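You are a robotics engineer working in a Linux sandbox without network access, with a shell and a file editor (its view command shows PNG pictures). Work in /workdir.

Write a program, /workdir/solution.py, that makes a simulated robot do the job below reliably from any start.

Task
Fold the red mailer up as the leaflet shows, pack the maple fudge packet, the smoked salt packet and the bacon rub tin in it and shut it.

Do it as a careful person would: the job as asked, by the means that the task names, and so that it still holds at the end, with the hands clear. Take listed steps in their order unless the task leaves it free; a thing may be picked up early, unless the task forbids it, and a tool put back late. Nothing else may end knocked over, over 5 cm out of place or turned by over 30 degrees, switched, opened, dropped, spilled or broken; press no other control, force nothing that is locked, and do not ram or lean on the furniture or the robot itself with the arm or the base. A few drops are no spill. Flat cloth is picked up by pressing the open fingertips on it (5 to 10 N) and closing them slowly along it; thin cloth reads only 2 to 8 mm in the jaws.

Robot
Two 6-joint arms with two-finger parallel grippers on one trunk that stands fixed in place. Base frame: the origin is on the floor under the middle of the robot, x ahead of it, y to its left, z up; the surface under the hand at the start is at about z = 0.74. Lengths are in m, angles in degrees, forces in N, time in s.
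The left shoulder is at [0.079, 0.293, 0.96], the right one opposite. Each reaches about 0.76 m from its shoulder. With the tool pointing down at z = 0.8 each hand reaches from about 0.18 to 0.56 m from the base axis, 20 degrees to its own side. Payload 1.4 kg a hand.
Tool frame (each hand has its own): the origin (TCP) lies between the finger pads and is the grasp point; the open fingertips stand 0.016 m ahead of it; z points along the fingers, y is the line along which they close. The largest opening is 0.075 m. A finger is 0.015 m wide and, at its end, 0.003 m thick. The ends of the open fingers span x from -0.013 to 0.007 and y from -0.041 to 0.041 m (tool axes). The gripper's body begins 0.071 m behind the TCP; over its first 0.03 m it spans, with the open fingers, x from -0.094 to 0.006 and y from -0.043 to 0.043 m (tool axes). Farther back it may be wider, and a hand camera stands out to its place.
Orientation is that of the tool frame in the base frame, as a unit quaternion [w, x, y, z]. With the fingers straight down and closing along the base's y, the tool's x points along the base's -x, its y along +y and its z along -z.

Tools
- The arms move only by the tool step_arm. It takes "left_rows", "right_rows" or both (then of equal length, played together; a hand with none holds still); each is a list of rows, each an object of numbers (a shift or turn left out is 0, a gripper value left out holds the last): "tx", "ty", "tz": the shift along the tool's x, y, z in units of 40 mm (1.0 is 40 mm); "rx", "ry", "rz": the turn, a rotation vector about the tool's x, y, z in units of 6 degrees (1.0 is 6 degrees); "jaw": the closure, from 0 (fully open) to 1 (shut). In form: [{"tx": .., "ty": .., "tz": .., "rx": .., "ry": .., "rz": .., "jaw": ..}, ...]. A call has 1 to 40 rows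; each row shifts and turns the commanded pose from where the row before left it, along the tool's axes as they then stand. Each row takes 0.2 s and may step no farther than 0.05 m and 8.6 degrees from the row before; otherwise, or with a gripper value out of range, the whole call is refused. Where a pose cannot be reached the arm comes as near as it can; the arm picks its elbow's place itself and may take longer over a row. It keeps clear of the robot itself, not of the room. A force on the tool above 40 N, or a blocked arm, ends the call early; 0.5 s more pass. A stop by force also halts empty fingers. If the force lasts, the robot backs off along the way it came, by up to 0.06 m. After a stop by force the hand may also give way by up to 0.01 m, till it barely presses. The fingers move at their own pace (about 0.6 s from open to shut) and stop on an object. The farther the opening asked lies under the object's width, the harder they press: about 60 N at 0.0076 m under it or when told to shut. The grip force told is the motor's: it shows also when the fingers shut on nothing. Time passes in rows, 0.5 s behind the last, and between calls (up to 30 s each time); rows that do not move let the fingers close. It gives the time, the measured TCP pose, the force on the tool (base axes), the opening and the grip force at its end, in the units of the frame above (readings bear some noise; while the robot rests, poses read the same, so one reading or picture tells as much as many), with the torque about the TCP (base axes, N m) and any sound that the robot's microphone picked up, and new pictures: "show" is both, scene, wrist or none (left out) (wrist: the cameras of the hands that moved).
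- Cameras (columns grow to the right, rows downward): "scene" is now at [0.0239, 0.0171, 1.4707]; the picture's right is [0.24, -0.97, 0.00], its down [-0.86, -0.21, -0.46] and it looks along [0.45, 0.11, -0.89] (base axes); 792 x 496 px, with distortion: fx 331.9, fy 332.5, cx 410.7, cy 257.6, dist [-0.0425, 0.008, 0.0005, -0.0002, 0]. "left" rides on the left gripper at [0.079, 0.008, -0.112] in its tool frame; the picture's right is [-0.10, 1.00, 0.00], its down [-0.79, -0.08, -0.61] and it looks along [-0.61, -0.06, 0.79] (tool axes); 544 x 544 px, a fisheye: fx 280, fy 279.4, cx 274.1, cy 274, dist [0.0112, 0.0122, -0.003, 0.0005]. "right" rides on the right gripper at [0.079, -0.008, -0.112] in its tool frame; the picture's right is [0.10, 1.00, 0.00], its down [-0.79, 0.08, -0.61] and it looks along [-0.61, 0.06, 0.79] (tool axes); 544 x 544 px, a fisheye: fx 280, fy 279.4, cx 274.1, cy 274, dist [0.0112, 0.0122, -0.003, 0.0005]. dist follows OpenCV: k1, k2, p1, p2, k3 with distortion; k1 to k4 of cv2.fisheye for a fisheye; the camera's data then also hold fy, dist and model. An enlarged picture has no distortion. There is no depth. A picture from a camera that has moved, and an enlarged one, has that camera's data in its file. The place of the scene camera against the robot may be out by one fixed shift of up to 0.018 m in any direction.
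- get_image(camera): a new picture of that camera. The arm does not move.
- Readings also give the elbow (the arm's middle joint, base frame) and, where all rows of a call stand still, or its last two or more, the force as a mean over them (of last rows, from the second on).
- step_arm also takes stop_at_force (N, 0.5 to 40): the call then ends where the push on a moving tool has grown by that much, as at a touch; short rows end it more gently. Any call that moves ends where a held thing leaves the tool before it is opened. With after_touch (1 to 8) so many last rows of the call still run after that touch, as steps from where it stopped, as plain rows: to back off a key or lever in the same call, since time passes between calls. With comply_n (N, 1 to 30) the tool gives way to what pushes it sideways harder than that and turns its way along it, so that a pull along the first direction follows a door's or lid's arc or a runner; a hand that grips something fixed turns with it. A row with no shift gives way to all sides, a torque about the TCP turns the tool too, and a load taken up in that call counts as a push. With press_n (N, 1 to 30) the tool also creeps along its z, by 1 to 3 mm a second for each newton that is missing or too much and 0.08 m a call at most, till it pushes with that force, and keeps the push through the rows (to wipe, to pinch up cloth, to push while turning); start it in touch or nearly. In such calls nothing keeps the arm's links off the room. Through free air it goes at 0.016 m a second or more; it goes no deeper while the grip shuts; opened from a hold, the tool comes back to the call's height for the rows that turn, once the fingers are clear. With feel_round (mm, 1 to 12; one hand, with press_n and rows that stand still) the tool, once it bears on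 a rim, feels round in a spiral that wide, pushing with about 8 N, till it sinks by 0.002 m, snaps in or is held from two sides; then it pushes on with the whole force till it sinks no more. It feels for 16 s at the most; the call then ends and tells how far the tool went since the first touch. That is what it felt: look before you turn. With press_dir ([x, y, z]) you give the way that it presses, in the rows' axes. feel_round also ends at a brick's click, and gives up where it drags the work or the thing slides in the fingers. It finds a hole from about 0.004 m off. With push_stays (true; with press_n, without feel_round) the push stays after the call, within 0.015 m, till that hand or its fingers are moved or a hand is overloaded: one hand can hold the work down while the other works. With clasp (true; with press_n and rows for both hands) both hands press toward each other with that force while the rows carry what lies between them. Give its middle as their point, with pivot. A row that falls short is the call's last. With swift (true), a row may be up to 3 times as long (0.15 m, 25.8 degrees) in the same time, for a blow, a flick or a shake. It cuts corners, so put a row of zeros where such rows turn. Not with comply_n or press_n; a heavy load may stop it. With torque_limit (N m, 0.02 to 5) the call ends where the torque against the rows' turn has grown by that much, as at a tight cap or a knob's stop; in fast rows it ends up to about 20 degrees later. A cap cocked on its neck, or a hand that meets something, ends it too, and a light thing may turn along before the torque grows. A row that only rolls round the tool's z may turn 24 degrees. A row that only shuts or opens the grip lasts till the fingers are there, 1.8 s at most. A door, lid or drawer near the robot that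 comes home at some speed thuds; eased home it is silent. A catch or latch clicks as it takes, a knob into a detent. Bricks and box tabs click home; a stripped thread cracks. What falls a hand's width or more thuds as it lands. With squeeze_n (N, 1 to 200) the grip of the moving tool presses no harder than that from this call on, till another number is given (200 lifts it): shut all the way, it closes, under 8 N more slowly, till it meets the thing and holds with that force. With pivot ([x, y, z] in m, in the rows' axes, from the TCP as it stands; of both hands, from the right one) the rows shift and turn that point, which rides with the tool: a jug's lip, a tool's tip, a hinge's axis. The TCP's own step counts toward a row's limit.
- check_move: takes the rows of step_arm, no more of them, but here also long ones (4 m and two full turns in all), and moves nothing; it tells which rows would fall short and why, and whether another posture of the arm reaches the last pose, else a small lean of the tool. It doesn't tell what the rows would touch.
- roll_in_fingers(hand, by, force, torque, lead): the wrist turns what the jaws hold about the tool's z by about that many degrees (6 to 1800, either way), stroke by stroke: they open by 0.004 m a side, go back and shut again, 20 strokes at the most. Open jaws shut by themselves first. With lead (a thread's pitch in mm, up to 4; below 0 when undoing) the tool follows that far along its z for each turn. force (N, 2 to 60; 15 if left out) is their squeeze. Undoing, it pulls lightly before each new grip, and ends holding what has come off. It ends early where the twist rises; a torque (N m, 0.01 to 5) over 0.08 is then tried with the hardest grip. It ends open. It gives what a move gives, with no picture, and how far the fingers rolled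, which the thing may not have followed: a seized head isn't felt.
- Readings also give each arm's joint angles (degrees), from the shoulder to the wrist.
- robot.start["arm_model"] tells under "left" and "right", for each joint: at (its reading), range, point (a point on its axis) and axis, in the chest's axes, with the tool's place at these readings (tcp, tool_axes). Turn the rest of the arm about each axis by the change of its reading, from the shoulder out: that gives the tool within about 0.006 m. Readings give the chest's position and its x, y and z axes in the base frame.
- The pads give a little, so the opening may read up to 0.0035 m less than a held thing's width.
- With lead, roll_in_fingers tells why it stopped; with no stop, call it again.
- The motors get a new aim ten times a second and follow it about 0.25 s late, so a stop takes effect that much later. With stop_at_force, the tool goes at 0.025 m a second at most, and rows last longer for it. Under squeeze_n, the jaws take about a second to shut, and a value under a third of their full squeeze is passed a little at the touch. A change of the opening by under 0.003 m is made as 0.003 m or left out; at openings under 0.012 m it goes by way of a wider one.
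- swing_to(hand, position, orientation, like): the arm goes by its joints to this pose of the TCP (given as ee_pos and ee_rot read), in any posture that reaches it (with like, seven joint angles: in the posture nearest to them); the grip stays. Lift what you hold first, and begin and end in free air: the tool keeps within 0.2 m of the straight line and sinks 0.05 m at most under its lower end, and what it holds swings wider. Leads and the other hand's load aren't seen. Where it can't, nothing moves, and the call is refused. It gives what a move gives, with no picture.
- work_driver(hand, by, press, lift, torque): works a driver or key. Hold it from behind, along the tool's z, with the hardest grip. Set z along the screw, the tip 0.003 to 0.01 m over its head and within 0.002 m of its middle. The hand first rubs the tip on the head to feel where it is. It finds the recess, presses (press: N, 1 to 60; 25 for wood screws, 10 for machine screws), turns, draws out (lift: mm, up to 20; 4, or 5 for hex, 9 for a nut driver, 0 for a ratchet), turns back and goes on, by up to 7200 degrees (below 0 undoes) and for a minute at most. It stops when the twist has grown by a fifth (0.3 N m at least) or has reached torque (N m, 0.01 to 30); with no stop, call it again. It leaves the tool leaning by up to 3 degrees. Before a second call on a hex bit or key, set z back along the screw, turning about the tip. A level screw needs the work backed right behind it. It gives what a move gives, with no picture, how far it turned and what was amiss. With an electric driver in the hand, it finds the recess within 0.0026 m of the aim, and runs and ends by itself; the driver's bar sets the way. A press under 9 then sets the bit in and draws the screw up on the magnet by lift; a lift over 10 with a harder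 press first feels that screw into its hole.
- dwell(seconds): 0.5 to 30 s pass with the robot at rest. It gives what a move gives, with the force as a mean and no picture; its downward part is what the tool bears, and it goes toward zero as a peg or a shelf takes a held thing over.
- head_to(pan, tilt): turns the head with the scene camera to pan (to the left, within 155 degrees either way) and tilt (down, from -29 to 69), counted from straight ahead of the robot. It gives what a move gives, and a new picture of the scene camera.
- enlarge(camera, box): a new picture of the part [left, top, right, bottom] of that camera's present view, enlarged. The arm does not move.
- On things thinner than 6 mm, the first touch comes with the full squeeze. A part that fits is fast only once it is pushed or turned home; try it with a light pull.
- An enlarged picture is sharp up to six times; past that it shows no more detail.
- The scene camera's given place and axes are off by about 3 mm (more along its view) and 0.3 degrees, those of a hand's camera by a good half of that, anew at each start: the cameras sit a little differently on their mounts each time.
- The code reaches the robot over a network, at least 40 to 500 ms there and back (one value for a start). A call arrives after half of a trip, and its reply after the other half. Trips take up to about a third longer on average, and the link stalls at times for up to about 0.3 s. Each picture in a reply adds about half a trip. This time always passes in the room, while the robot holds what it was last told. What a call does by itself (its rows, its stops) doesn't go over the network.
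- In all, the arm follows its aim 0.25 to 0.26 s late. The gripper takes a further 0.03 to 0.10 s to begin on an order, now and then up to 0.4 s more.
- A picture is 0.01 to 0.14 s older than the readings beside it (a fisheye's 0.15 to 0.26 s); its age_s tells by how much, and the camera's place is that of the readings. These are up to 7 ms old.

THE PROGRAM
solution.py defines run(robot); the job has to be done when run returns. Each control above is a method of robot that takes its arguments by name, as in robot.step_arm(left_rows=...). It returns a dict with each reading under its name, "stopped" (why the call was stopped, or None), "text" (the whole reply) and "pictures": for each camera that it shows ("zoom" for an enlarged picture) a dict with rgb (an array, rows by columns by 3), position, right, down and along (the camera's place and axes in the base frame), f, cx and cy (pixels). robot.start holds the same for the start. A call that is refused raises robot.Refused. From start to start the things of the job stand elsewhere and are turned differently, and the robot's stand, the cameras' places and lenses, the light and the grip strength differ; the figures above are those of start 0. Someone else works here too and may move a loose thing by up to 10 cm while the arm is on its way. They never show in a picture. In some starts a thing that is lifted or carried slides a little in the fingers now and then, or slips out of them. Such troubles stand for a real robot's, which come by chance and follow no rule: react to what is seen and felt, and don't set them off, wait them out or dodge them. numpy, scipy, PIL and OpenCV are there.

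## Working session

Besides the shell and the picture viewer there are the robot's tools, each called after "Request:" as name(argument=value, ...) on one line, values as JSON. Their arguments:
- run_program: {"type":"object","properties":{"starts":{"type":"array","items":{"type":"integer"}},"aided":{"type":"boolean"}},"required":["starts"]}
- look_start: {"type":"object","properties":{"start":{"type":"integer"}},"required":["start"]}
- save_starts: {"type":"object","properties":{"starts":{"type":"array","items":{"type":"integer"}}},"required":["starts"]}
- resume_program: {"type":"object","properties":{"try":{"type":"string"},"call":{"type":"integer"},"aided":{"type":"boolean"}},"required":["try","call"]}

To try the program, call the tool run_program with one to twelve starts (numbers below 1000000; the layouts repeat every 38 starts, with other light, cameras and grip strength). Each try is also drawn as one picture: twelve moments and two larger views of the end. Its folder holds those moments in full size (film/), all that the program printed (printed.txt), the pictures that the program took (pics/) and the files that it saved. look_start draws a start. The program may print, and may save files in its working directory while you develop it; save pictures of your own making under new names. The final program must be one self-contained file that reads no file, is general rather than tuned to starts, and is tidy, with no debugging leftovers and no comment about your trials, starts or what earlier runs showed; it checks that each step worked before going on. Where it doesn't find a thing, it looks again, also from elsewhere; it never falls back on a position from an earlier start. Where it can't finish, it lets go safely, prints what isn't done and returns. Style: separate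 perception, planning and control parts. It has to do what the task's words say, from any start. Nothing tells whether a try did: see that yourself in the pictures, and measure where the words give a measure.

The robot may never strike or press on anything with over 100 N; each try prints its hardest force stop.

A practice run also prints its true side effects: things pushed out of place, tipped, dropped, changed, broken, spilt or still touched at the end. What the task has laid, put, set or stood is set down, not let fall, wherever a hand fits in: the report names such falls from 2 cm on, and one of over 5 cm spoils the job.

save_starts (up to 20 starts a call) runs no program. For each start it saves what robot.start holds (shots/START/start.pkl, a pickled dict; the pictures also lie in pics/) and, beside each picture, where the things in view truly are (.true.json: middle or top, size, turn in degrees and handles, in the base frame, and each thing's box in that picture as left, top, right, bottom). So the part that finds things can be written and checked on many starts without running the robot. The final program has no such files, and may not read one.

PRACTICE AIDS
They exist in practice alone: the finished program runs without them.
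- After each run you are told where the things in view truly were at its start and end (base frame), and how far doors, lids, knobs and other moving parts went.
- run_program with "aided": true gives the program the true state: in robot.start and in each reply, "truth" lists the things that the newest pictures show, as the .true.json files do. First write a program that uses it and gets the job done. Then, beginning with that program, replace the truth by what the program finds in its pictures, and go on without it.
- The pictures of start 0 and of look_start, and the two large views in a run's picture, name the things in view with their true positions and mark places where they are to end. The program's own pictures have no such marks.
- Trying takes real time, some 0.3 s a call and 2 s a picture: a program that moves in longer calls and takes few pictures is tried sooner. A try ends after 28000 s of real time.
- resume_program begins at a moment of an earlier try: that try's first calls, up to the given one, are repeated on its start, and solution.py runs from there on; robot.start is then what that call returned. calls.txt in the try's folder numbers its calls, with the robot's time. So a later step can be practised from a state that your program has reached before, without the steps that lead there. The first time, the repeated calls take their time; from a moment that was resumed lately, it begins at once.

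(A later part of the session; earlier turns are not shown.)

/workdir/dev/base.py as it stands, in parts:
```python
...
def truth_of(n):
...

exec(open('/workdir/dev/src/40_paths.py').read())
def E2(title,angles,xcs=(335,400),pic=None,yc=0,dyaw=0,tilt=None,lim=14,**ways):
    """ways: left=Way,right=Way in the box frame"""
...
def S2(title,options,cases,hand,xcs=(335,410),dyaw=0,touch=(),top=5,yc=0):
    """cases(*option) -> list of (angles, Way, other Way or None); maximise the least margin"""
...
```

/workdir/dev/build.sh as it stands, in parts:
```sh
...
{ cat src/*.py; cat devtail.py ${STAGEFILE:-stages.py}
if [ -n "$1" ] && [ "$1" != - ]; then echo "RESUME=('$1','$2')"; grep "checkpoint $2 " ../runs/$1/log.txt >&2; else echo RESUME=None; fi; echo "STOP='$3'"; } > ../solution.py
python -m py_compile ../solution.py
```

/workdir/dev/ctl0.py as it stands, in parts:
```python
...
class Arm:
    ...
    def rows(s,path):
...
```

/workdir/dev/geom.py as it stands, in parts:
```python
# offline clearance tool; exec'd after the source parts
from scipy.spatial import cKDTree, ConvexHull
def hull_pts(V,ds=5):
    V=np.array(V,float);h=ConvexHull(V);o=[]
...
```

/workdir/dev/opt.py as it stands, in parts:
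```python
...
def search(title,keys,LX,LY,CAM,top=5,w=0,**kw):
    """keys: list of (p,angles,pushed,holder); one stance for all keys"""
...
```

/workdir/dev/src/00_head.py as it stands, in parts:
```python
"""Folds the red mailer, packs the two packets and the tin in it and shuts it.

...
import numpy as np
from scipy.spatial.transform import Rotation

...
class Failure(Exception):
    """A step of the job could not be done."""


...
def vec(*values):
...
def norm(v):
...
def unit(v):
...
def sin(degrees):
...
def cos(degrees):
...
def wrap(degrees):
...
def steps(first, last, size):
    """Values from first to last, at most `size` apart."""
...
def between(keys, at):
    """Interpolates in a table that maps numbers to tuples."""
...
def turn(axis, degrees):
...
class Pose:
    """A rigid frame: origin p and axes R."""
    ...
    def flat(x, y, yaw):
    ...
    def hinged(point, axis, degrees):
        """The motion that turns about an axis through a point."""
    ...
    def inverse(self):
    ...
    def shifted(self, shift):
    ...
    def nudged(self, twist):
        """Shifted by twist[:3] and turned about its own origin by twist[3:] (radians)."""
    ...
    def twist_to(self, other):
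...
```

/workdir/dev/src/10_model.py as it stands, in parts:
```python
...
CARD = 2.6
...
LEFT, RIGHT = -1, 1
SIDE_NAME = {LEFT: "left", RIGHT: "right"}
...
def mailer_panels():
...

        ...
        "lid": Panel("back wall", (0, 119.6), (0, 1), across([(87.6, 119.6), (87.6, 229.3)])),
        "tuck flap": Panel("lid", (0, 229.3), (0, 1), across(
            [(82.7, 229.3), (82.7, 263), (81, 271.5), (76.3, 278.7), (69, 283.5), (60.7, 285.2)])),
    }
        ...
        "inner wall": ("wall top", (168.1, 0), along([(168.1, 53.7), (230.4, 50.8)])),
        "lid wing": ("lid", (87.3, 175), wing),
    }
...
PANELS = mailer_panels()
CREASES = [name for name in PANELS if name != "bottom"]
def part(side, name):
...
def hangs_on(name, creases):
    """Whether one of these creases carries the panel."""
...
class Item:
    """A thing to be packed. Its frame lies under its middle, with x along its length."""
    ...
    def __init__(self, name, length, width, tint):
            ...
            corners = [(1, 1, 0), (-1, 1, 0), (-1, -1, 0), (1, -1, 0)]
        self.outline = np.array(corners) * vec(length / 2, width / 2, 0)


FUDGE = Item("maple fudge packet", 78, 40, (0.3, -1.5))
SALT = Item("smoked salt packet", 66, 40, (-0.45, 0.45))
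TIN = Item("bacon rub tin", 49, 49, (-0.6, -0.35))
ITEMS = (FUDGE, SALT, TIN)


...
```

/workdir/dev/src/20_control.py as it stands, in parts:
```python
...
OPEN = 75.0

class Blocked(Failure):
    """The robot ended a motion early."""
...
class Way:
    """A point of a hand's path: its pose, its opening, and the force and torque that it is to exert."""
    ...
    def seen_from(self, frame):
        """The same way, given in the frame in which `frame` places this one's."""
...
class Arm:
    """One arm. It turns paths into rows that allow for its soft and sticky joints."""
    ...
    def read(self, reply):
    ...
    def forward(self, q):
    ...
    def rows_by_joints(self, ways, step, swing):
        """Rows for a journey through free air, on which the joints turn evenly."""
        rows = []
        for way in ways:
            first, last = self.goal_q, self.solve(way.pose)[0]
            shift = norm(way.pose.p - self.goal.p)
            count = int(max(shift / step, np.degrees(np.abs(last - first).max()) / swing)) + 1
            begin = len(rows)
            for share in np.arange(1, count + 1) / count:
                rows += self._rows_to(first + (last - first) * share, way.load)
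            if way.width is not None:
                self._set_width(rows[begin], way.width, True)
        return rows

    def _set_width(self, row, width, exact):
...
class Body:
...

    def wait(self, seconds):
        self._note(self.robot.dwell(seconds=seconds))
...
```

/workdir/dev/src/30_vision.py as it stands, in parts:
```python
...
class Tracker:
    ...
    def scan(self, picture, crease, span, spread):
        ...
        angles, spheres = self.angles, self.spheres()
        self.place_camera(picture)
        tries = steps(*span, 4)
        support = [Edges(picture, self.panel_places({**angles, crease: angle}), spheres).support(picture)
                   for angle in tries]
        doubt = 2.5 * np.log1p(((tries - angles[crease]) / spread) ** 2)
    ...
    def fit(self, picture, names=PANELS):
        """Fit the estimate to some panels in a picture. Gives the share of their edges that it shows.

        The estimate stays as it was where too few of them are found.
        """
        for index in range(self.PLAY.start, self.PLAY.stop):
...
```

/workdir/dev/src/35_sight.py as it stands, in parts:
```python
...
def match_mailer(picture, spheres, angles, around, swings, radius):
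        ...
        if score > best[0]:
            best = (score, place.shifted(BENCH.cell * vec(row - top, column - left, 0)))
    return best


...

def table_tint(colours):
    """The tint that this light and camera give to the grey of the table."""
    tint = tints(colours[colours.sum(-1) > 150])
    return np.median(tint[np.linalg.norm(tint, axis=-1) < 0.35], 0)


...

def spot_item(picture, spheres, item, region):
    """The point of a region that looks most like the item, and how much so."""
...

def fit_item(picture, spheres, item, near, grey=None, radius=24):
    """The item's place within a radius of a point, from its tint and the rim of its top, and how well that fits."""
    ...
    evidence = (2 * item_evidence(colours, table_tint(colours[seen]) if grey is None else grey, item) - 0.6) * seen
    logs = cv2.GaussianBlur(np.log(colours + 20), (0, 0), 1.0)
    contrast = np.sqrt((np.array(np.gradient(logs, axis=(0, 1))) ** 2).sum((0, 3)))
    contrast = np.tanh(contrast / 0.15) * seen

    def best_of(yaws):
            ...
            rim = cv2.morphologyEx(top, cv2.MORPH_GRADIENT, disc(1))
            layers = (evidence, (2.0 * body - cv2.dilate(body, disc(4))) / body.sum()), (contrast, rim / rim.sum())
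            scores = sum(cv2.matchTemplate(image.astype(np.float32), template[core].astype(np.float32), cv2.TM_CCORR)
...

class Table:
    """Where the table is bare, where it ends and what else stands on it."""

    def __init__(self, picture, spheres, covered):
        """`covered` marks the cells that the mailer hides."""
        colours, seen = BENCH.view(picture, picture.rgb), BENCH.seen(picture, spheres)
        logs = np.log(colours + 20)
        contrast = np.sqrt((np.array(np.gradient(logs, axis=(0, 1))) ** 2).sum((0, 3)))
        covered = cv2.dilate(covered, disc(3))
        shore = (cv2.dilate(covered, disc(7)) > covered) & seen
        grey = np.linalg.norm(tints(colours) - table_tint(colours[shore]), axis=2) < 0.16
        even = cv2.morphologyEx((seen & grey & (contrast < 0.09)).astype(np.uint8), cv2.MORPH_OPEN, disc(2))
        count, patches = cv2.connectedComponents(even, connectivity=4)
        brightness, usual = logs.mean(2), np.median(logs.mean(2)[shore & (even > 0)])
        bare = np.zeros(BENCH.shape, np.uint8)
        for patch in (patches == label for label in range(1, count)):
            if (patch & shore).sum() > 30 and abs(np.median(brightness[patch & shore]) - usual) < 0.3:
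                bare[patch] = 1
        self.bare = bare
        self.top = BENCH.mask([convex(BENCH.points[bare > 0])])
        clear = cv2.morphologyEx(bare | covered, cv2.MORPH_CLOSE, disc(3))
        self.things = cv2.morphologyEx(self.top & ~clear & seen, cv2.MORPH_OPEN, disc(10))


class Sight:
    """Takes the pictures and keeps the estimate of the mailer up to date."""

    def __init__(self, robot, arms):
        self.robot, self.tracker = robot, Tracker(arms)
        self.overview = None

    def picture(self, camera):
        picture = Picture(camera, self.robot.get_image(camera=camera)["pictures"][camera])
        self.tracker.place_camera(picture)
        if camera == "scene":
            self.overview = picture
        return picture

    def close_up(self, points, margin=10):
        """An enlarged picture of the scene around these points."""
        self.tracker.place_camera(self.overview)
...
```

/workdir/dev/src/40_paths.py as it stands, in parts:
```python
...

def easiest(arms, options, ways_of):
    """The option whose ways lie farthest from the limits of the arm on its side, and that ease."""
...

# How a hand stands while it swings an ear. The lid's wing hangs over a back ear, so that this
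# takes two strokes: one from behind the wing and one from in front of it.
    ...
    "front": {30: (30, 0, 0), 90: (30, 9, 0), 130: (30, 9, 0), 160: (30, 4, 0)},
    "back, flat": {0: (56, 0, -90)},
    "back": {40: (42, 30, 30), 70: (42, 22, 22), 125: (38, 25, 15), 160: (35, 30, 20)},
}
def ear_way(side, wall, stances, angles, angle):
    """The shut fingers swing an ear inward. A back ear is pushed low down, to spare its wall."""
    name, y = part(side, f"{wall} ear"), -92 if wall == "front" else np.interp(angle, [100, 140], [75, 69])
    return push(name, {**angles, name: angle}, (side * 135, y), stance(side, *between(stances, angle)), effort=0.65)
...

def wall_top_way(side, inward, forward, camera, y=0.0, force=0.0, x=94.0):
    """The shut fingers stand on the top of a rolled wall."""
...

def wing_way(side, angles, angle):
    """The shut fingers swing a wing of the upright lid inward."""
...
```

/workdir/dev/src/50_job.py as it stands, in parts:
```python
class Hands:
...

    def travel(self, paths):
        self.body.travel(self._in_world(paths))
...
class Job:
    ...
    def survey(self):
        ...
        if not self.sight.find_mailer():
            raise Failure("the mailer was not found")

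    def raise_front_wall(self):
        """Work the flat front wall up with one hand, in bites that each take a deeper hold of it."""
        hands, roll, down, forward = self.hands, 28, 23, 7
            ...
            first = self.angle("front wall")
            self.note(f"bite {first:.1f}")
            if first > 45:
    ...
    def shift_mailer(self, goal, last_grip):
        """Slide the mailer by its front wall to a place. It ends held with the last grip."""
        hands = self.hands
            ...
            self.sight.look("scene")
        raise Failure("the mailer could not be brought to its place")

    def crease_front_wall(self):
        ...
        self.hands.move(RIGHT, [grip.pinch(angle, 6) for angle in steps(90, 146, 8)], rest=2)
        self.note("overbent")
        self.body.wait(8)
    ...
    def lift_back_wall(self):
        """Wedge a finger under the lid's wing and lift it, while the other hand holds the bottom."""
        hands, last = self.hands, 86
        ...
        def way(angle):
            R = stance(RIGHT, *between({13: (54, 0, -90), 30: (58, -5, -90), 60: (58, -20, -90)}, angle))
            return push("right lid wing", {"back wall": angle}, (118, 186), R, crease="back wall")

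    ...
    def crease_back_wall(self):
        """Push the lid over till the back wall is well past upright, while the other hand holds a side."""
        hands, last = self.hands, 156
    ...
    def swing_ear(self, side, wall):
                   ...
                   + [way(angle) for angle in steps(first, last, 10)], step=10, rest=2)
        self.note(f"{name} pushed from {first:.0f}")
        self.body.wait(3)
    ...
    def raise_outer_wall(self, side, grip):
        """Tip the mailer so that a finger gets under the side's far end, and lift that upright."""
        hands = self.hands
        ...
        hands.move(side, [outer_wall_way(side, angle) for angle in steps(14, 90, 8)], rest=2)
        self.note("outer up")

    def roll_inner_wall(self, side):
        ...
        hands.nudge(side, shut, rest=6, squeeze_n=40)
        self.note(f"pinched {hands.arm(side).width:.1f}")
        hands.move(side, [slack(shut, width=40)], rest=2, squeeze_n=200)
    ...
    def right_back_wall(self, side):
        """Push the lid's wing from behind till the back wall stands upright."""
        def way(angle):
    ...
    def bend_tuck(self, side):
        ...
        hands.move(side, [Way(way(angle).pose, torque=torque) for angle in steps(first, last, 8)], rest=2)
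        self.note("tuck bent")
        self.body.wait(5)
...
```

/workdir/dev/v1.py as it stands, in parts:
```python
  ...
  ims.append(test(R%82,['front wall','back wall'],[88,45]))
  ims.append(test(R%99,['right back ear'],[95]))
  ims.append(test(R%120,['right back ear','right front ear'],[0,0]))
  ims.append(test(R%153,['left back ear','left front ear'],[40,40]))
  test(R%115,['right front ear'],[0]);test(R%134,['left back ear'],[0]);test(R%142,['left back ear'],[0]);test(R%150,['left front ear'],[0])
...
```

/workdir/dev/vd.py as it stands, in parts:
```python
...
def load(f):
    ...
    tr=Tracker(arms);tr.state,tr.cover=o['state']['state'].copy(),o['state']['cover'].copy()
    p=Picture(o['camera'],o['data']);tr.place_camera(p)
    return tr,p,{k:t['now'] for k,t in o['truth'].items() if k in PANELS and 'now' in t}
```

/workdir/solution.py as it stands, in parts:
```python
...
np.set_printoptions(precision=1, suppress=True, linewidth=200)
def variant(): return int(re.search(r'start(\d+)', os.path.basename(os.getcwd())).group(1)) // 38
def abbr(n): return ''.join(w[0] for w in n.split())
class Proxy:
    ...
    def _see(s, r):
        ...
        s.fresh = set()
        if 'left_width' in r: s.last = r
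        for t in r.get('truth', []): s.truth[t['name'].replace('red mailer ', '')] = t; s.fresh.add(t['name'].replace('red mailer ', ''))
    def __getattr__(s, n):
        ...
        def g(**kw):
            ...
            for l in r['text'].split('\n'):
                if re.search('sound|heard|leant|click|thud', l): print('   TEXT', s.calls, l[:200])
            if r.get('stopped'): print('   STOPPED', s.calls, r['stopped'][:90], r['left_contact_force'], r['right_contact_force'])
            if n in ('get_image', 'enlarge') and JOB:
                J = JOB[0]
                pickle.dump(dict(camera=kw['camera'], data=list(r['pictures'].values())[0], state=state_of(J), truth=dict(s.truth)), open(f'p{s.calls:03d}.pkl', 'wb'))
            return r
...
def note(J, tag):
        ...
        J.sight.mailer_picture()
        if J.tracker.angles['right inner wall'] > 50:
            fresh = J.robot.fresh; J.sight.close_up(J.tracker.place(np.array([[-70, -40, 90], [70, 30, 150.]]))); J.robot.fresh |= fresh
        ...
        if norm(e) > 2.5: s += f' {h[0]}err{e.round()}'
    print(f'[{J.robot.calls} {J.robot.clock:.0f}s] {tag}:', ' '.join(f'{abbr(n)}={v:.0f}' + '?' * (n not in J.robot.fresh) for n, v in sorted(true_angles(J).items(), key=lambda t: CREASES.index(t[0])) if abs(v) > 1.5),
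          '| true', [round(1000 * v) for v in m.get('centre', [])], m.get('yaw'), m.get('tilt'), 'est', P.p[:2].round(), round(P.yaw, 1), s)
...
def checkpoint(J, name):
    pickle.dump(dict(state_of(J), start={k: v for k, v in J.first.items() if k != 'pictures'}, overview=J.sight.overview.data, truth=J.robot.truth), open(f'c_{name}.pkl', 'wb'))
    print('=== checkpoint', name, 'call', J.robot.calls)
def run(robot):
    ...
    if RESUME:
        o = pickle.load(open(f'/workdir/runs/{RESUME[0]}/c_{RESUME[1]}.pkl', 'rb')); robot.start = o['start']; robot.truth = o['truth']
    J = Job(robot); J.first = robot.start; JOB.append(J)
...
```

View /workdir/view/a.png

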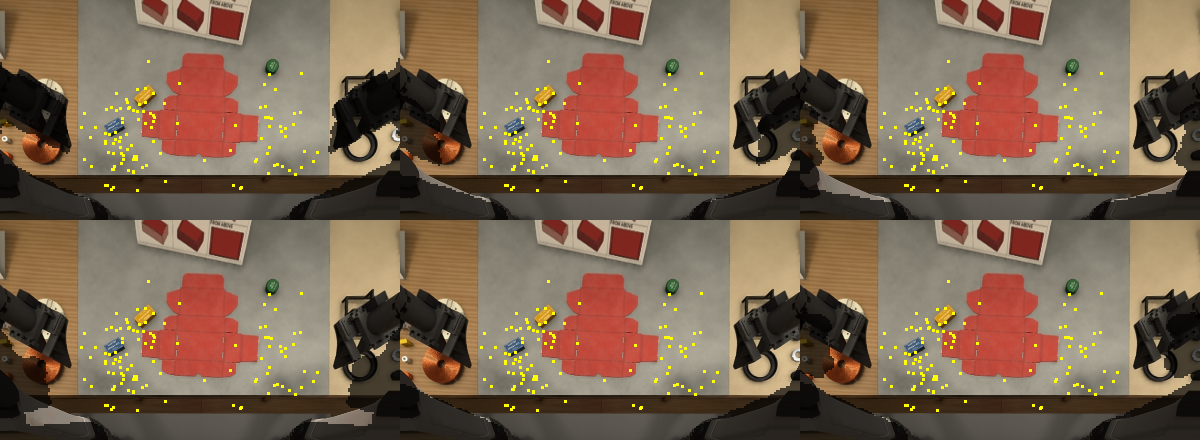

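```bash
cd /workdir/dev; python - <<'E'
p='src/35_sight.py';s=open(p).read()
s=s[:s.index('class Table:')]+'''class Table:
    """Where the table top is, and what stands on it besides the things of the job."""

    ROBOT_EDGE = 195.0

    def __init__(self, picture, spheres, covered):
        """`covered` marks the cells that the mailer hides."""
        colours = BENCH.view(picture, picture.rgb)
        seen = BENCH.seen(picture, spheres) & (BENCH.points[..., 0] > self.ROBOT_EDGE)
        logs, covered = np.log(colours + 20), cv2.dilate(covered, disc(3))
        shore = (cv2.dilate(covered, disc(7)) > covered) & seen
        grey = np.linalg.norm(tints(colours) - table_tint(colours[shore]), axis=2) < 0.16
        even = cv2.morphologyEx((seen & grey & (contrast(logs) < 0.09)).astype(np.uint8), cv2.MORPH_OPEN, disc(2))
        count, patches = cv2.connectedComponents(even, connectivity=4)
        brightness, bare = logs.mean(2), np.zeros(BENCH.shape, np.uint8)
        usual = np.median(brightness[shore & (even > 0)])
        for patch in (patches == label for label in range(1, count)):
            if (patch & shore).sum() > 30 and abs(np.median(brightness[patch & shore]) - usual) < 0.3:
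                bare[patch] = 1
        self.top = BENCH.mask([convex(BENCH.points[bare > 0])])
        clear = cv2.morphologyEx(bare | covered, cv2.MORPH_CLOSE, disc(3))
        things = cv2.morphologyEx(self.top & ~clear & seen, cv2.MORPH_OPEN, disc(10))
        self.things = cv2.dilate(things, disc(5)) & self.top & ~clear
        self._from_things, self._from_edge = BENCH.distances(self.things), BENCH.distances(1 - self.top)

    def room(self, points):
        """How far these points lie from the things that stand on the table."""
        return self._from_things[BENCH.cells(points)]

    def support(self, points):
        """How far these points lie inside the table's edge."""
        return self._from_edge[BENCH.cells(points)]


class Sight:
    """Takes the pictures and keeps the estimates of the mailer, the items and the table."""

    def __init__(self, robot, arms):
        self.robot, self.tracker = robot, Tracker(arms)
        self.overview, self.table, self.items = None, None, {}

    def picture(self, camera):
        picture = Picture(camera, self.robot.get_image(camera=camera)["pictures"][camera])
        self.tracker.place_camera(picture)
        if camera == "scene":
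            self.overview = picture
        return picture

    def close_up(self, points, margin=10):
        """An enlarged picture of the scene around these points."""
        self.tracker.place_camera(self.overview)
        pixels, size = self.overview.project(points), self.overview.size
        low, high = pixels.min(0) - margin, pixels.max(0) + margin
        half = size / 2 * np.clip(((high - low) / size).max(), 1 / 6, 1)
        middle = np.clip((low + high) / 2, half, size - half)
        box = [int(v) for v in (*(middle - half), *(middle + half))]
        picture = Picture("scene", self.robot.enlarge(camera="scene", box=box)["pictures"]["zoom"])
        self.tracker.place_camera(picture)
        return picture

    def mailer_picture(self):
        places = self.tracker.panel_places()
        return self.close_up(np.vstack([place(PANELS[name].outline) for name, place in places.items()]), 16)

    def find_mailer(self, names=PANELS, anywhere=False):
        """Search for the mailer as it is folded now: around its last place, or on the whole table."""
        picture, tracker = self.picture("scene"), self.tracker
        spheres, before = tracker.spheres(), (tracker.state.copy(), tracker.cover.copy())
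        place, span, radius = (Pose.flat(400, 0, 0), 180, 450) if anywhere else (tracker.place, 48, 140)
        for swings in (np.arange(-span, span + 1, 6), np.arange(-6, 7, 2), np.arange(-2, 3)):
            place = match_mailer(picture, spheres, tracker.angles, place, swings, radius)
        tracker.expect_place(place, 10, 3)
        if tracker.fit(picture, names) and tracker.fit(self.mailer_picture(), names):
            return True
        tracker.state, tracker.cover = before
        tracker.place_camera(picture)
        return False

    def look(self, hand):
        """Refine the estimate with a hand's camera; search anew if the mailer is not where it was."""
        self.tracker.loosen()
        picture = self.picture(hand)
        if not self.tracker.fit(picture) and self.find_mailer():
            self.tracker.fit(picture)

    def measure(self, *creases):
        """Find the mailer's place anew, and the angles of these creases however far they are off."""
        tracker, steady = self.tracker, [name for name in PANELS if not hangs_on(name, creases)]
        tracker.loosen(4, 2)
        picture = self.mailer_picture()
        if not tracker.fit(picture, steady):
            if not (self.find_mailer(steady) or self.find_mailer(steady, anywhere=True)):
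                raise Setback("the mailer is not to be seen")
            picture = self.mailer_picture()
        for crease in creases:
            tracker.scan(picture, crease, (-20, 132), 8)
        if creases:
            tracker.fit(picture)

    def map_table(self):
        tracker, picture = self.tracker, self.overview
        tracker.place_camera(picture)
        self.table = Table(picture, tracker.spheres(), mailer_mask(BENCH, picture.pose.p, tracker.place, tracker.angles))

    def find_item(self, item, picture):
        """Search the table for an item, as far as a picture shows it."""
        spheres, region = self.tracker.spheres(), cv2.dilate(self.table.top, disc(3)) & ~self.table.things
        for near, grey in item_sightings(picture, spheres, item, region > 0):
            closer = self.close_up(near + 70 * np.array([X, -X, Y, -Y]), 0) if picture.camera == "scene" else picture
            place, score = fit_item(closer, spheres, item, near, grey)
            if score > 0.95:
                self.items[item] = place
                return True
        self.items.pop(item, None)
        return False

    def check_item(self, item, picture, radius=24):
        """Refine an item's place with a picture, if that shows it where it was."""
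        place, score = fit_item(picture, self.tracker.spheres(), item, self.items[item].p, None, radius)
        if score > 0.65:
            self.items[item] = place
        return score > 0.65


'''
s=s.replace('''def table_tint(colours):''','''def contrast(image):
    return np.sqrt((np.array(np.gradient(image, axis=(0, 1))) ** 2).sum((0, 3)))


def table_tint(colours):''')
s=s.replace('''    tint = tints(colours[colours.sum(-1) > 150])
    return np.median(tint[np.linalg.norm(tint, axis=-1) < 0.35], 0)
''','''    tint = tints(colours[colours.sum(-1) > 120])
    tint = tint[np.linalg.norm(tint, axis=-1) < 0.35]
    return np.median(tint, 0) if len(tint) else np.zeros(2)
''')
s=s.replace('''    logs = cv2.GaussianBlur(np.log(colours + 20), (0, 0), 1.0)
    contrast = np.sqrt((np.array(np.gradient(logs, axis=(0, 1))) ** 2).sum((0, 3)))
    contrast = np.tanh(contrast / 0.15) * seen
''','''    edges = np.tanh(contrast(cv2.GaussianBlur(np.log(colours + 20), (0, 0), 1.0)) / 0.15) * seen
''').replace("(contrast, rim / rim.sum())","(edges, rim / rim.sum())")
a=s.index('def spot_item');b=s.index('def fit_item')
s=s[:a]+'''def item_sightings(picture, spheres, item, region):
    """The points of a region that look most like the item, each with the table's tint."""
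    colours, seen = BENCH.view(picture, picture.rgb), BENCH.seen(picture, spheres)
    grey, eye = table_tint(colours[seen & region]), picture.pose.p
    evidence = item_evidence(colours, grey, item) * seen
    ring = disc(17).astype(np.float32)
    ring[3:-3, 3:-3] -= disc(14)
    score = cv2.blur(evidence, (9, 9)) - 2 * cv2.filter2D(evidence, -1, ring / ring.sum())
    score = cv2.blur(score, (3, 3)) * region
    for _ in range(2):
        _, best, _, (column, row) = cv2.minMaxLoc(score)
        if best > 0.1:
            point = BENCH.points[row, column]
            yield point + (eye - point) * vec(1, 1, 0) * Item.HEIGHT / 2 / eye[2], grey
        cv2.circle(score, (column, row), 15, 0, -1)


'''+s[b:]
s=s.replace('''            best = (score, place.shifted(BENCH.cell * vec(row - top, column - left, 0)))
    return best
''','''            best = (score, place.shifted(BENCH.cell * vec(row - top, column - left, 0)))
    return best[1]
''')
open(p,'w').write(s)

p='src/30_vision.py';s=open(p).read()
s=s.replace('''        """Fit the estimate to some panels in a picture. Gives the share of their edges that it shows.

        The estimate stays as it was where too few of them are found.
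        """''','''        """Fit the estimate to some panels in a picture, unless that shows too few of their edges."""''')
s=s.replace('''        self.place_camera(picture)
        return share
''','''        self.place_camera(picture)
        self.share = share  #dev
        return share > self.ENOUGH
''')
open(p,'w').write(s)

p='src/00_head.py';s=open(p).read()
s=s.replace('''    """A step of the job could not be done."""
''','''    """The job cannot be finished."""


class Setback(Failure):
    """A step went wrong and may be tried again."""
''').replace("from scipy.spatial.transform","from scipy.spatial import cKDTree\nfrom scipy.spatial.transform")
open(p,'w').write(s)
p='src/20_control.py';s=open(p).read()
s=s.replace("class Blocked(Failure):","class Blocked(Setback):");open(p,'w').write(s)

p='src/40_paths.py';s=open(p).read()
a=s.index('def easiest(');b=s.index('# How a hand stands while')
s=s[:a]+'''class PressGrip:
    """Ways of an open hand whose fingertips stand on the flat blank."""

    def __init__(self, side, y, heading):
        self.side, self.pose = side, standing_on(vec(0, y, CARD), turn(Z, heading) @ stance(side, 10, 0, 0))

    def way(self, height=0.0, force=(0, 0, 0)):
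        return Way(self.pose.shifted(height * Z), force, OPEN)


class Grasp:
    """Ways of a hand that holds an item, in the item's frame. Its camera lies toward the heading."""

    def __init__(self, side, heading, lean, offset=0.0):
        self.side, self.heading = side, heading
        self.pose = Pose.flat(0, 0, heading) @ standing_on(vec(offset, 0, 3), stance(RIGHT, lean, 0, 0))

    def way(self, height=0.0, width=None, force=(0, 0, 0)):
        return Way(self.pose.shifted(height * Z), force, width)


# Where each item goes, with the heading, lean and offset of the grasp that fits in there.
SLOTS = {FUDGE: (-42, 4, -90, 26, 11), SALT: (9, 2, -90, 26, 9), TIN: (50, -1, 0, 15, 0)}
SHOVE = {FUDGE: 0, SALT: -13, TIN: 0}


def headings(item):
    return range(0, 360, 30 if item.round else 180)


def packing_grasps(item):
    return [Grasp(side, heading, *SLOTS[item][3:]) for side in (LEFT, RIGHT) for heading in headings(item)]


def slot(item, grasp):
    """The place in the mailer where an item in this grasp is let down."""
    x, y, heading = SLOTS[item][:3]
    return Pose((x, y, CARD), turn(Z, heading - grasp.heading))


'''+s[b:]
open(p,'w').write(s)
E
cat > src/45_room.py <<'E'


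# ==========================================================================================
# Planning: grips, places and journeys in the room
# ==========================================================================================

BLANK = np.vstack([points for points, _, _ in EDGE_SAMPLES.values()])
BLANK_MIDDLE = Pose(60 * Y)


def rectangle(left, right, near, far):
    return np.array([(left, near, 0), (right, near, 0), (right, far, 0), (left, far, 0)], float)


def panel_cloud(outline, spacing=12.0):
    """Points all over a panel."""
    points = np.array(list(itertools.product(*(steps(low, high, spacing) for low, high in
                                               zip(outline.min(0) + 1e-3, outline.max(0) - 1e-3)))))
    return points[inside_outline(points, outline)]


PANEL_CLOUDS = {name: panel_cloud(panel.outline) for name, panel in PANELS.items()}

# The table space that the mailer and the hands need while it lies flat, and once its walls stand.
FLAT_ZONE = [convex(BLANK), rectangle(0, 215, 130, 240)]
BOX_ZONE = [rectangle(-285, 285, -70, 110), rectangle(-150, 150, -125, 0)]


def easiest(arms, options, ways_of):
    """The option whose ways lie farthest from the limits of the arm on its side, and that ease."""
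    best, most = None, -np.inf
    for option in options:
        ease = arms[SIDE_NAME[option.side]].ease(ways_of(option), most)
        if ease > most:
            best, most = option, ease
    return best, most


def biting_grip(arms, place):
    """The easiest grip for raising the front wall of a blank at this place, and its ease."""
    def ways_of(grip):
        ways = [grip.pinch(118, 6, 0, 35), grip.bite(0, OPEN, 23, 7, width=OPEN),
                grip.bite(28, 66, 23, 2, 5.5, 66), grip.pinch(90, 0, OPEN, 90)]
        return [way.seen_from(place) for way in ways]

    return easiest(arms, front_grips(), ways_of)


def working_place(table, yaw, zone):
    """The place in front of the robot where the table bears the mailer and leaves the zone free."""
    borne = np.vstack([rectangle(-80, 80, -40, 40), rectangle(-215, 215, -8, 10)])
    rim = np.vstack([np.linspace(polygon, np.roll(polygon, 1, 0), 12).reshape(-1, 3) for polygon in zone])

    def cost(place):
        lack = max(20 - table.room(place(rim)).min(), 0) + np.maximum(12 - table.support(place(borne)), 0).mean()
        return 10 * lack + abs(place.p[0] - 400) + 2 * abs(place.p[1])

    return min((Pose.flat(x, y, yaw) for x in range(310, 431, 5) for y in range(-60, 61, 20)), key=cost)


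def route(table, first, last):
    """Places of the mailer from one to another, on a way that gives room to what stands on the table."""
    twist = (first @ BLANK_MIDDLE).twist_to(last @ BLANK_MIDDLE)
    shares = np.linspace(0, 1, int(max(norm(twist[:3]) / 30, np.degrees(norm(twist[3:])) / 9)) + 2)
    wanted = min(20, *(table.room(place(BLANK)).min() for place in (first, last)))

    def places(bow):
        return [(first @ BLANK_MIDDLE).nudged(twist * share).shifted(bow * min(1, 4 * share, 4 - 4 * share))
                @ BLANK_MIDDLE.inverse() for share in shares]

    def cost(bow):
        lack = max(max(wanted - table.room(place(BLANK)).min(), 50 - table.support(place(BLANK_MIDDLE.p)), 0)
                   for place in places(bow))
        return 20 * lack + norm(bow)

    return places(min((vec(x, y, 0) for x in range(-100, 41, 20) for y in (-60, 0, 60)), key=cost))


def farthest_carry(arms, places, favourite):
    """The grip on the front wall that takes the mailer farthest along these places, and those it gets to."""
    for count in range(len(places), 1, -1):
        def ways_of(grip):
            return [grip.pinch(90, width=2).seen_from(place) for place in places[:count]] + [
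                grip.pinch(90, width=OPEN, height=90).seen_from(place) for place in (places[0], places[count - 1])]

        for grips in ([favourite], front_grips()):
            grip, ease = easiest(arms, grips, ways_of)
            if ease > (2 if count > 2 else -3):
                return grip, places[:count]
    raise Setback("no hand reaches the front wall")


def swept(places):
    """The polygons that the blank covers at these places."""
    return [place(panel.outline) for place in places for panel in PANELS.values()]


class Room:
    """What the arms have to keep clear of, as it is seen now."""

    MARGIN, THINGS_HEIGHT = 25.0, 300.0

    def __init__(self, sight, arms, held=None):
        self.arms, self.held = arms, held
        clouds = [place(PANEL_CLOUDS[name]) for name, place in sight.tracker.panel_places().items()]
        clouds += [place(item.outline + Item.HEIGHT * Z) for item, place in sight.items.items() if item is not held]
        foot = BENCH.points[cv2.morphologyEx(sight.table.things, cv2.MORPH_GRADIENT, disc(1)) > 0][::8]
        clouds += [foot + height * Z for height in steps(0, self.THINGS_HEIGHT, 25)]
        self.points = cKDTree(np.vstack(clouds))

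    def clearance(self, arm, q, width):
        """How far an arm in this posture is from everything else."""
        centres, radii = arm.spheres(q, width)
        if self.held:
            centres = np.vstack([centres, arm.forward(q)[0](np.outer([-22, 0, 22], X) - 8 * Z)])
            radii = np.r_[radii, 22, 22, 22]
        other_centres, other_radii = next(other for other in self.arms.values() if other is not arm).spheres()
        other = (np.linalg.norm(centres[:, None] - other_centres, axis=2) - other_radii).min(1)
        return float((np.minimum.reduce([self.points.query(centres)[0], centres[:, 2], other]) - radii).min())

    def journey(self, arm, way):
        """Ways through free air that end in this one: straight there if that is clear, else around."""
        width = max(arm.width, way.width or 0)
        first, last = arm.goal_q, arm.solve(way.pose)[0]
        ends = [self.clearance(arm, q, width) for q in (first, last)]

        def lack(stops):
            legs = list(zip([first] + stops, stops + [last]))
            path = np.vstack([np.linspace(a, b, int(np.degrees(np.abs(b - a).max()) / 3) + 2) for a, b in legs])
            gone = np.degrees([np.abs(path - q).max(1) for q in (first, last)])
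            wanted = np.minimum(self.MARGIN, (np.array(ends)[:, None] - 2 + 0.5 * gone).min(0))
            return max(needed - self.clearance(arm, q, width) for q, needed in zip(path, wanted))

        def aside(pose, shift):
            return arm.solve(pose.shifted(shift))[0]

        outward, best = np.sign(arm.chain.points[0][1]) * Y, (lack([]), [])
        for size, direction in itertools.product((50, 100, 160), (Z, unit(Z - X), unit(Z + outward), outward, -X)):
            if best[0] <= 0:
                break
            leave, arrive = aside(arm.goal, size * direction), aside(way.pose, size * direction)
            for stops in ([arrive], [leave], [leave, arrive]):
                best = min(best, (lack(stops), stops), key=lambda option: max(option[0], 0))
        if best[1] or best[0] > 0: print('   journey', arm.name, len(best[1]), round(best[0]), np.round(ends))  #dev
        return [Way(arm.forward(q)[0]) for q in best[1]] + [way]

    def grasp_ease(self, grasp, place, least=0.0):
        """How easily a hand takes an item at a place in this grasp, or sets it down there."""
        arm, ways = self.arms[SIDE_NAME[grasp.side]], [grasp.way(height, 66).seen_from(place) for height in (0, 55)]
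        ease = arm.ease(ways, least)
        for way in ways * (ease >= least):
            centres, radii = arm.spheres(arm.solve(way.pose)[0], way.width)
            ease = min(ease, 2 * (self.points.query(centres)[0] - radii).min() + 16)
        return ease


def parking(room, sight, item, zone):
    """A grasp for an item, and a place outside the zone from where it can be packed later."""
    here, table = sight.items[item], sight.table
    grasps = [Grasp(side, heading, lean) for side in (LEFT, RIGHT) for heading in headings(item)
              for lean in (20, 0, 35, 44)]
    eases = {grasp: room.grasp_ease(grasp, here) for grasp in grasps}
    grasps = sorted((grasp for grasp in grasps if eases[grasp] > 0), key=lambda grasp: -min(eases[grasp], 12))[:6]
    spots = BENCH.points[::3, ::3].reshape(-1, 3)
    gaps = [BENCH.distances(BENCH.mask(zone))[BENCH.cells(spots)] - item.width / 2 - 28,
            table.support(spots) - 42, table.room(spots) - 120]
    gaps += [np.linalg.norm(spots - place.p, axis=1) - 100 for other, place in sight.items.items() if other is not item]
    side = np.sign(here.p[1] - sight.tracker.place.p[1])
    cost = 8 * np.maximum(-np.min(gaps, 0), 0) + np.linalg.norm(spots - vec(400, side * 350, 0), axis=1)
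    for least, spot in itertools.product((8, 1), spots[np.argsort(cost)[:60:4]]):
        for grasp, heading in itertools.product(grasps, (180, 155, 205, 130, 230, 90, 270)):
            place = Pose.flat(*spot[:2], heading - grasp.heading)
            if room.grasp_ease(grasp, place, least) >= least and any(
                    room.grasp_ease(later, place, least) >= least for later in packing_grasps(item)):
                return grasp, place
    raise Setback(f"the {item.name} cannot be moved aside")


E
cat > c5.py <<'E'
exec(open('/workdir/dev/base.py').read())
exec(open('/workdir/dev/src/45_room.py').read())
import time
o=''
for it in ITEMS:
  for xc in (400,):
    box=Pose.flat(xc,0,-90)
    for g in packing_grasps(it):
        if g.heading: continue
        w=g.way(0,it.width+7).seen_from(slot(it,g));w2=g.way(78,it.width+7).seen_from(slot(it,g))
        A={'front wall':89,'back wall':89,'lid':3,**{part(s,n):a for s in(-1,1) for n,a in(('front ear',90),('back ear',90),('outer wall',90),('wall top',84),('inner wall',96))}}
        for ww in (w,w2): E2(it.name[:8]+SIDE_NAME[g.side],A,(xc,),**{SIDE_NAME[g.side]:ww})
for n in range(38):
    t=truth_of(n);s=f'{n}:'
    for it in ITEMS:
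        P=Pose.flat(*np.array(t[it.name]['centre'][:2])*1000,t[it.name]['yaw']);wo=lambda g:[g.way(h,66).seen_from(P) for h in (0,55)]
        own=LEFT if it is not TIN else RIGHT
        e1=easiest(ARMS,[g for g in packing_grasps(it) if g.side==own],wo)[1];e2=easiest(ARMS,[Grasp(sd,h,l) for sd in (-1,1) for h in headings(it) for l in (20,0,35,44)],wo)[1]
        if e1<6: s+=f' {it.name.split()[1]} {P.p[:2].round()} pack {e1:.0f} any {e2:.0f};'
    if len(s)>4: print(s)
E
OMP_NUM_THREADS=1 python c5.py
```

```text
maple fuleft:  [400] l30 l:fw=14 l:lfe=8 l:low=11 l:lwt=4 l:liw=4
maple fuleft:  [400] l30 l:tf=12
maple furight:  [400] r30 r:fw=14 r:lfe=8 r:low=11 r:lwt=4 r:liw=4
maple furight:  [400] r30 r:tf=12
smoked sleft:  [400] l30 l:fw=14
smoked sleft:  [400] l30 l:tf=12
smoked sright:  [400] r30 r:fw=14
smoked sright:  [400] r30 r:tf=12
bacon ruleft:  [400] l-943 l:bottom=14 l:bw=-1 l:lid=-1 l:tf=-1 l:rlw=0
bacon ruleft:  [400] l-943 l:lid=-1 l:tf=-1 l:rlw=6
bacon ruright:  [400] r30 r:fw=8 r:bw=10 r:lid=-1 r:tf=-1 r:rlw=9
bacon ruright:  [400] r30 r:lid=1 r:tf=-0 r:rlw=8
0: fudge [357. 304.] pack -2 any 30;
1: salt [300. 344.] pack -2 any 10;
3: salt [365. 312.] pack -1 any 30;
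4: salt [312. 341.] pack -11 any 18;
6: salt [295. 283.] pack -13 any 12;
7: fudge [381. 289.] pack 3 any 30;
9: salt [605. 333.] pack -205 any -184;
10: fudge [338. 253.] pack -5 any 25; rub [ 225. -164.] pack -4 any 17;
11: fudge [644.  78.] pack -1006 any -380; rub [ 229. -168.] pack -1 any 15;
13: fudge [216. 249.] pack -103 any -12; salt [234. 370.] pack -25 any -3;
16: salt [351. 261.] pack 1 any 27;
17: rub [ 681. -278.] pack -1090 any 23;
18: fudge [342. 262.] pack -3 any 25;
19: salt [237. 378.] pack -1 any -2;
20: rub [ 684. -410.] pack -1239 any 19;
21: fudge [222. 350.] pack -17 any -8;
22: fudge [291. 266.] pack -15 any 12; rub [ 286. -276.] pack 3 any 21;
24: fudge [315. 212.] pack -9 any 22;
25: fudge [732. 203.] pack -1398 any -886; rub [ 619. -305.] pack -155 any 30;
26: salt [341. 303.] pack -6 any 25;
27: salt [368. 363.] pack 2 any 30;
28: salt [227. 345.] pack -25 any -4;
29: salt [251. 134.] pack -12 any -1;
30: rub [ 281. -386.] pack 4 any 13;
31: salt [365. 344.] pack 6 any 30;
33: fudge [298. 349.] pack -13 any 14; rub [ 234. -137.] pack 1 any 17;
36: rub [ 641. -259.] pack -470 any 30;
37: fudge [622. 246.] pack -488 any -448;
```

```bash
cd /workdir/dev; cat > c6.py <<'E'
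exec(open('/workdir/dev/base.py').read())
A={'front wall':89,'back wall':89,'lid':3,**{part(s,n):a for s in(-1,1) for n,a in(('front ear',90),('back ear',90),('outer wall',90),('wall top',84),('inner wall',96))}}
def cases(h,l,x,y):
    g=Grasp(RIGHT,0,l);P=Pose((x,y,CARD),turn(Z,h));return [(A,g.way(k,55).seen_from(P),None) for k in (0,40,78)]
for x in (44,48,52): S2(f'tin x{x}',[(-60,-45,-30,-20,-10,0),(10,20,28),(x,),(-12,-6,0)],cases,'right',xcs=(400,),top=4,touch=('bottom',))
E
OMP_NUM_THREADS=1 python c6.py
```

```text
tin x44 (0, 28, 44, -12) -1 0r:tf | (-10, 28, 44, -12) -1 0r:fw | (0, 20, 44, -12) -1 0r:tf | (-10, 28, 44, -6) -1 0r:fw
tin x48 (0, 10, 48, -12) -1 1r:tf | (0, 20, 48, -6) -1 0r:tf | (0, 28, 48, 0) -1 0r:tf | (-10, 20, 48, -12) -1 0r:fw
tin x52 (0, 10, 52, -12) -1 0r:tf | (0, 28, 52, -6) -1 0r:tf | (0, 20, 52, -12) -1 0r:tf | (-10, 20, 52, -12) -1 0r:fw
```

```bash
cd /workdir/dev; python - <<'E'
p='src/40_paths.py';s=open(p).read()
a=s.index('class PressGrip');b=s.index('# How a hand stands while')
s=s[:a]+'''class Fingertip:
    """Ways of a hand whose shut fingers stand on a point and come from some heading."""

    def __init__(self, side, heading, lean, camera):
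        self.side, self.R = side, turn(Z, heading) @ stance(RIGHT, lean, 0, camera)

    def way(self, point, force=(0, 0, 0)):
        return Way(standing_on(point, self.R), force, 0)


def fingertips():
    return [Fingertip(*option) for option in itertools.product((LEFT, RIGHT), range(0, 360, 30), (10, 35, 58), (-90, 90))]


class Grasp:
    """Ways of a hand that holds an item, in the item's frame. Its camera lies toward the heading."""

    def __init__(self, side, heading, lean, offset=0.0):
        self.side, self.heading = side, heading
        self.pose = Pose.flat(0, 0, heading) @ standing_on(vec(offset, 0, 3), stance(RIGHT, lean, 0, 0))

    def way(self, height=0.0, width=None, force=(0, 0, 0)):
        return Way(self.pose.shifted(height * Z), force, width)


# Where the items go in the mailer, in the order of packing.
SLOTS = {FUDGE: vec(-54, 4, CARD), TIN: vec(51, -5, CARD), SALT: vec(-4, 2, CARD)}


def headings(item):
    return range(0, 360, 30 if item.round else 180)


def packing_grasps(item):
    """Grasps that lean enough to pass between the front wall and the upright lid."""
    return [Grasp(side, heading, 26, SLOTS[item][1] + 7) for side in (LEFT, RIGHT) for heading in headings(item)]


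def packing_place(item, grasp, spot):
    """How an item is let down on a spot: beside a wall it leans a little, so that the fingers clear that."""
    tilt = -13 * spot[0] / 54
    return Pose(spot + item.width / 2 * abs(sin(tilt)) * Z, turn(Y, tilt) @ turn(Z, -90 - grasp.heading))


'''+s[b:]
open(p,'w').write(s)
p='src/45_room.py';s=open(p).read()
s=s.replace("for lean in (20, 0, 35, 44)]","for lean in (20, 0, -20, 35, 44)]").replace("vec(400, side * 350, 0)","vec(430, side * 350, 0)")
s=s.replace('''    """A grasp for an item, and a place outside the zone from where it can be packed later."""''','''    """A grasp for an item and a place outside the zone from where it can be packed later, if there is one."""''')
s=s.replace('''    raise Setback(f"the {item.name} cannot be moved aside")
''','''    return None
''')
open(p,'w').write(s)
E
cat > src/50_hands.py <<'E'
# ==========================================================================================
# Control: what the hands can do
# ==========================================================================================

class Hands:
    """Moves the hands, by default in the mailer's frame, and holds the mailer with one of them."""

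    def __init__(self, body, sight):
        self.body, self.sight, self.tracker = body, sight, sight.tracker
        self.holder, self.grip = None, None

    def arm(self, side):
        return self.body.arms[SIDE_NAME[side]]

    def room(self, held=None):
        return Room(self.sight, self.body.arms, held)

    def move(self, side, ways, frame=None, **pace):
        frame = frame or self.tracker.place
        self.body.move({SIDE_NAME[side]: [way.seen_from(frame) for way in ways]}, **pace)

    def nudge(self, side, way, **pace):
        """Move fingers that close on card which gives way; the robot may take that for a lost hold."""
        for _ in range(4):
            try:
                return self.move(side, [way], **pace)
            except Lost:
                pass
        raise Setback("the card does not follow the fingers")

    def travel(self, side, way, frame=None, held=None):
        """Take a hand through free air to a way."""
        way = way.seen_from(frame or self.tracker.place)
        self.body.travel(SIDE_NAME[side], self.room(held).journey(self.arm(side), way))

    def come_to(self, side, way):
        """Take a hand to a way in free air, and there correct its place by its own camera."""
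        for _ in range(3):
            before = self.tracker.place
            self.travel(side, way)
            self.sight.look(SIDE_NAME[side])
            if norm(self.tracker.place.p - before.p) < 30:
                return

    @staticmethod
    def resting_way(side):
        """Where a hand leaves the view of the table free, in the world's frame."""
        return Way(Pose((290, -side * 400, 210), turn(Z, -90) @ stance(side, 10, 0, -60)))

    def stand_by(self, *sides):
        for side in sides:
            if norm(self.arm(side).goal.p - self.resting_way(side).pose.p) > 40:
                self.travel(side, self.resting_way(side), WORLD)

    def withdraw(self, side, *shifts, width=None, frame=None):
        """Ease off and leave along these shifts."""
        here = Way((frame or self.tracker.place).inverse() @ self.arm(side).goal)
        ways = [slack(here, width=width)] + [slack(here, shift) for shift in np.cumsum(shifts, 0)]
        self.move(side, ways, frame, step=18, rest=0)

    def back_off(self):
        """After a mishap, open both hands and draw them out along their fingers."""
        for side in sorted((LEFT, RIGHT), key=lambda side: side == self.holder):
            arm = self.arm(side)
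            try:
                if norm(arm.goal.p - self.resting_way(side).pose.p) > 40:
                    width = min(arm.width + 14, OPEN) if arm.width > 1 else None
                    self.withdraw(side, -35 * arm.goal.R[:, 2], 45 * unit(Z - arm.goal.R[:, 2]), width=width, frame=WORLD)
                    self.stand_by(side)
            except Blocked:
                continue
        self.holder = self.grip = None

    def press(self, side, spot, R, force):
        """Hold the flat card down with the fingertips."""
        touch = Way(standing_on(vec(*spot, CARD), R), width=0)
        self.come_to(side, slack(touch, 75 * Z))
        self.move(side, [slack(touch, 8 * Z), touch, Way(touch.pose, -force * Z)], step=10)

    def drag(self, point, shift):
        """Slide something over the table with a fingertip on a point of its top, in the world's frame."""
        tip, ease = easiest(self.body.arms, fingertips(),
                            lambda tip: [tip.way(at) for at in (point, point + 45 * Z, point + shift)])
        if ease < -5:
            raise Setback("no hand reaches that far")
        side, force = tip.side, 2.5 * unit(shift) - 5 * Z
        self.stand_by(-side)
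        self.travel(side, tip.way(point + 45 * Z), WORLD)
        self.move(side, [tip.way(point + 8 * Z), tip.way(point), tip.way(point, -5 * Z), tip.way(point, force),
                         tip.way(point + shift, force), tip.way(point + shift, -5 * Z)], WORLD, step=8)
        self.withdraw(side, 50 * Z, frame=WORLD)
        self.stand_by(side)

    def pinch(self, grip, down=0.0):
        """Hold the mailer by its front wall."""
        side = grip.side
        if self.grip != grip:
            self.let_go()
            self.stand_by(-side)
            slant = -31 * cos(min(self.tracker.angles["front wall"], 90)) * Y
            self.come_to(side, slack(grip.pinch(90, height=95), slant, 72))
            self.holder, self.grip = side, grip
            self.move(side, [slack(grip.pinch(90, height=height), slant) for height in (70, 24)], rest=2)
            self.nudge(side, grip.pinch(90, width=0), rest=3, squeeze_n=200)
            if self.arm(side).width < 1:
                raise Setback("the front wall is not between the fingers")
            self.tracker.expect_angle("front wall", 89, 2)
        if down:
            self.move(side, [grip.pinch(88, down)], rest=2)

    def hold_down(self, side):
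        """Hold the mailer with the fingertips on the top of a rolled wall."""
        if self.holder != side or self.grip:
            self.let_go()
            hold = wall_top_way(side)
            self.come_to(side, slack(hold, 35 * Z + side * 30 * X))
            self.holder = side
            self.move(side, [slack(hold, 12 * Z + side * 5 * X), slack(hold), hold], step=8, rest=2)

    def let_go(self):
        """Take the hand that holds the mailer off it, and aside."""
        side = self.holder
        if self.grip:
            self.move(side, [self.grip.pinch(90), self.grip.pinch(90, width=50)], rest=1)
        if side:
            self.withdraw(side, (75 if self.grip else 50) * Z)
            self.holder = self.grip = None
            self.stand_by(side)

    def pick_up(self, item, grasp):
        """Take an item off the table, after a look at it from right above."""
        sight, side = self.sight, grasp.side
        for _ in range(3):
            before = sight.items[item]
            self.travel(side, grasp.way(55, OPEN), before)
            picture = sight.picture(SIDE_NAME[side])
            if not (sight.check_item(item, picture) or sight.find_item(item, picture)):
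                raise Setback(f"the {item.name} is not where it was")
            place = sight.items[item] = item.nearest_alike(sight.items[item], before)
            if norm(place.p - before.p) < 20 and abs(wrap(place.yaw - before.yaw)) < 15:
                break
            if self.room(item).grasp_ease(grasp, place) < -2:
                raise Setback(f"the {item.name} has been moved")
        self.move(side, [grasp.way(height, min(item.width + 28, OPEN)) for height in (35, 0)], place, step=10, rest=2)
        self.move(side, [grasp.way(0, 0)], place, rest=5, squeeze_n=15)
        self.check_hold(side, item)
        self.move(side, [grasp.way(40)], place, step=10)
        self.check_hold(side, item)

    def check_hold(self, side, item):
        if abs(self.arm(side).width + 1.5 - item.width) > 4.5:
            raise Setback(f"the {item.name} is not in the fingers")

    def set_down(self, item, grasp, place, height, play):
        """Carry the item to above a place, let it down there, and open the fingers by some play."""
        side, touch = grasp.side, grasp.way().seen_from(place)
        self.travel(side, slack(touch, height * Z), WORLD, item)
        self.check_hold(side, item)
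        self.move(side, [slack(touch, 8 * Z), Way(touch.pose, -2 * Z)], WORLD, step=10, rest=2)
        self.move(side, [Way(touch.pose, width=self.arm(side).width + play)], WORLD, rest=2, squeeze_n=200)
        self.sight.items[item] = Pose((*place.p[:2], 0), turn(Z, place.yaw))
        self.withdraw(side, 30 * unit(Z - touch.pose.R[:, 2]), (height - 25) * Z, frame=WORLD)


E
cat > src/60_job.py <<'E'
# ==========================================================================================
# The job
# ==========================================================================================

class Job:
    """The steps of the job. Each is checked in a picture, and tried again till it has worked."""

    MAIN_GRIP = FrontGrip(RIGHT, 32, 32, RIGHT)
    HOLDING_GRIPS = {side: FrontGrip(side, side * 50, 32, side) for side in (LEFT, RIGHT)}

    def __init__(self, robot):
        self.robot, self.body = robot, Body(robot)
        self.sight = Sight(robot, self.body.arms)
        self.hands, self.tracker = Hands(self.body, self.sight), self.sight.tracker
        self.packed, self.tabs_home = [], {LEFT: 0, RIGHT: 0}

    def angle(self, crease):
        return self.tracker.angles[crease]

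    def measured(self, crease, *others):
        self.sight.measure(crease, *others)
        return self.angle(crease)

    def achieve(self, aim, done, act, tries=4):
        """Act till `done` tells that the aim is reached."""
        for attempt in range(tries + 1):
            try:
                if done():
                    return
                if attempt < tries:
                    self.say(aim)  #dev
                    act()
            except Setback as setback:
                print(f"While trying to {aim}: {setback}")
                self.hands.back_off()
        raise Failure(f"could not {aim}")

    # ---------------------------------------------------------------- looking round

    def survey(self):
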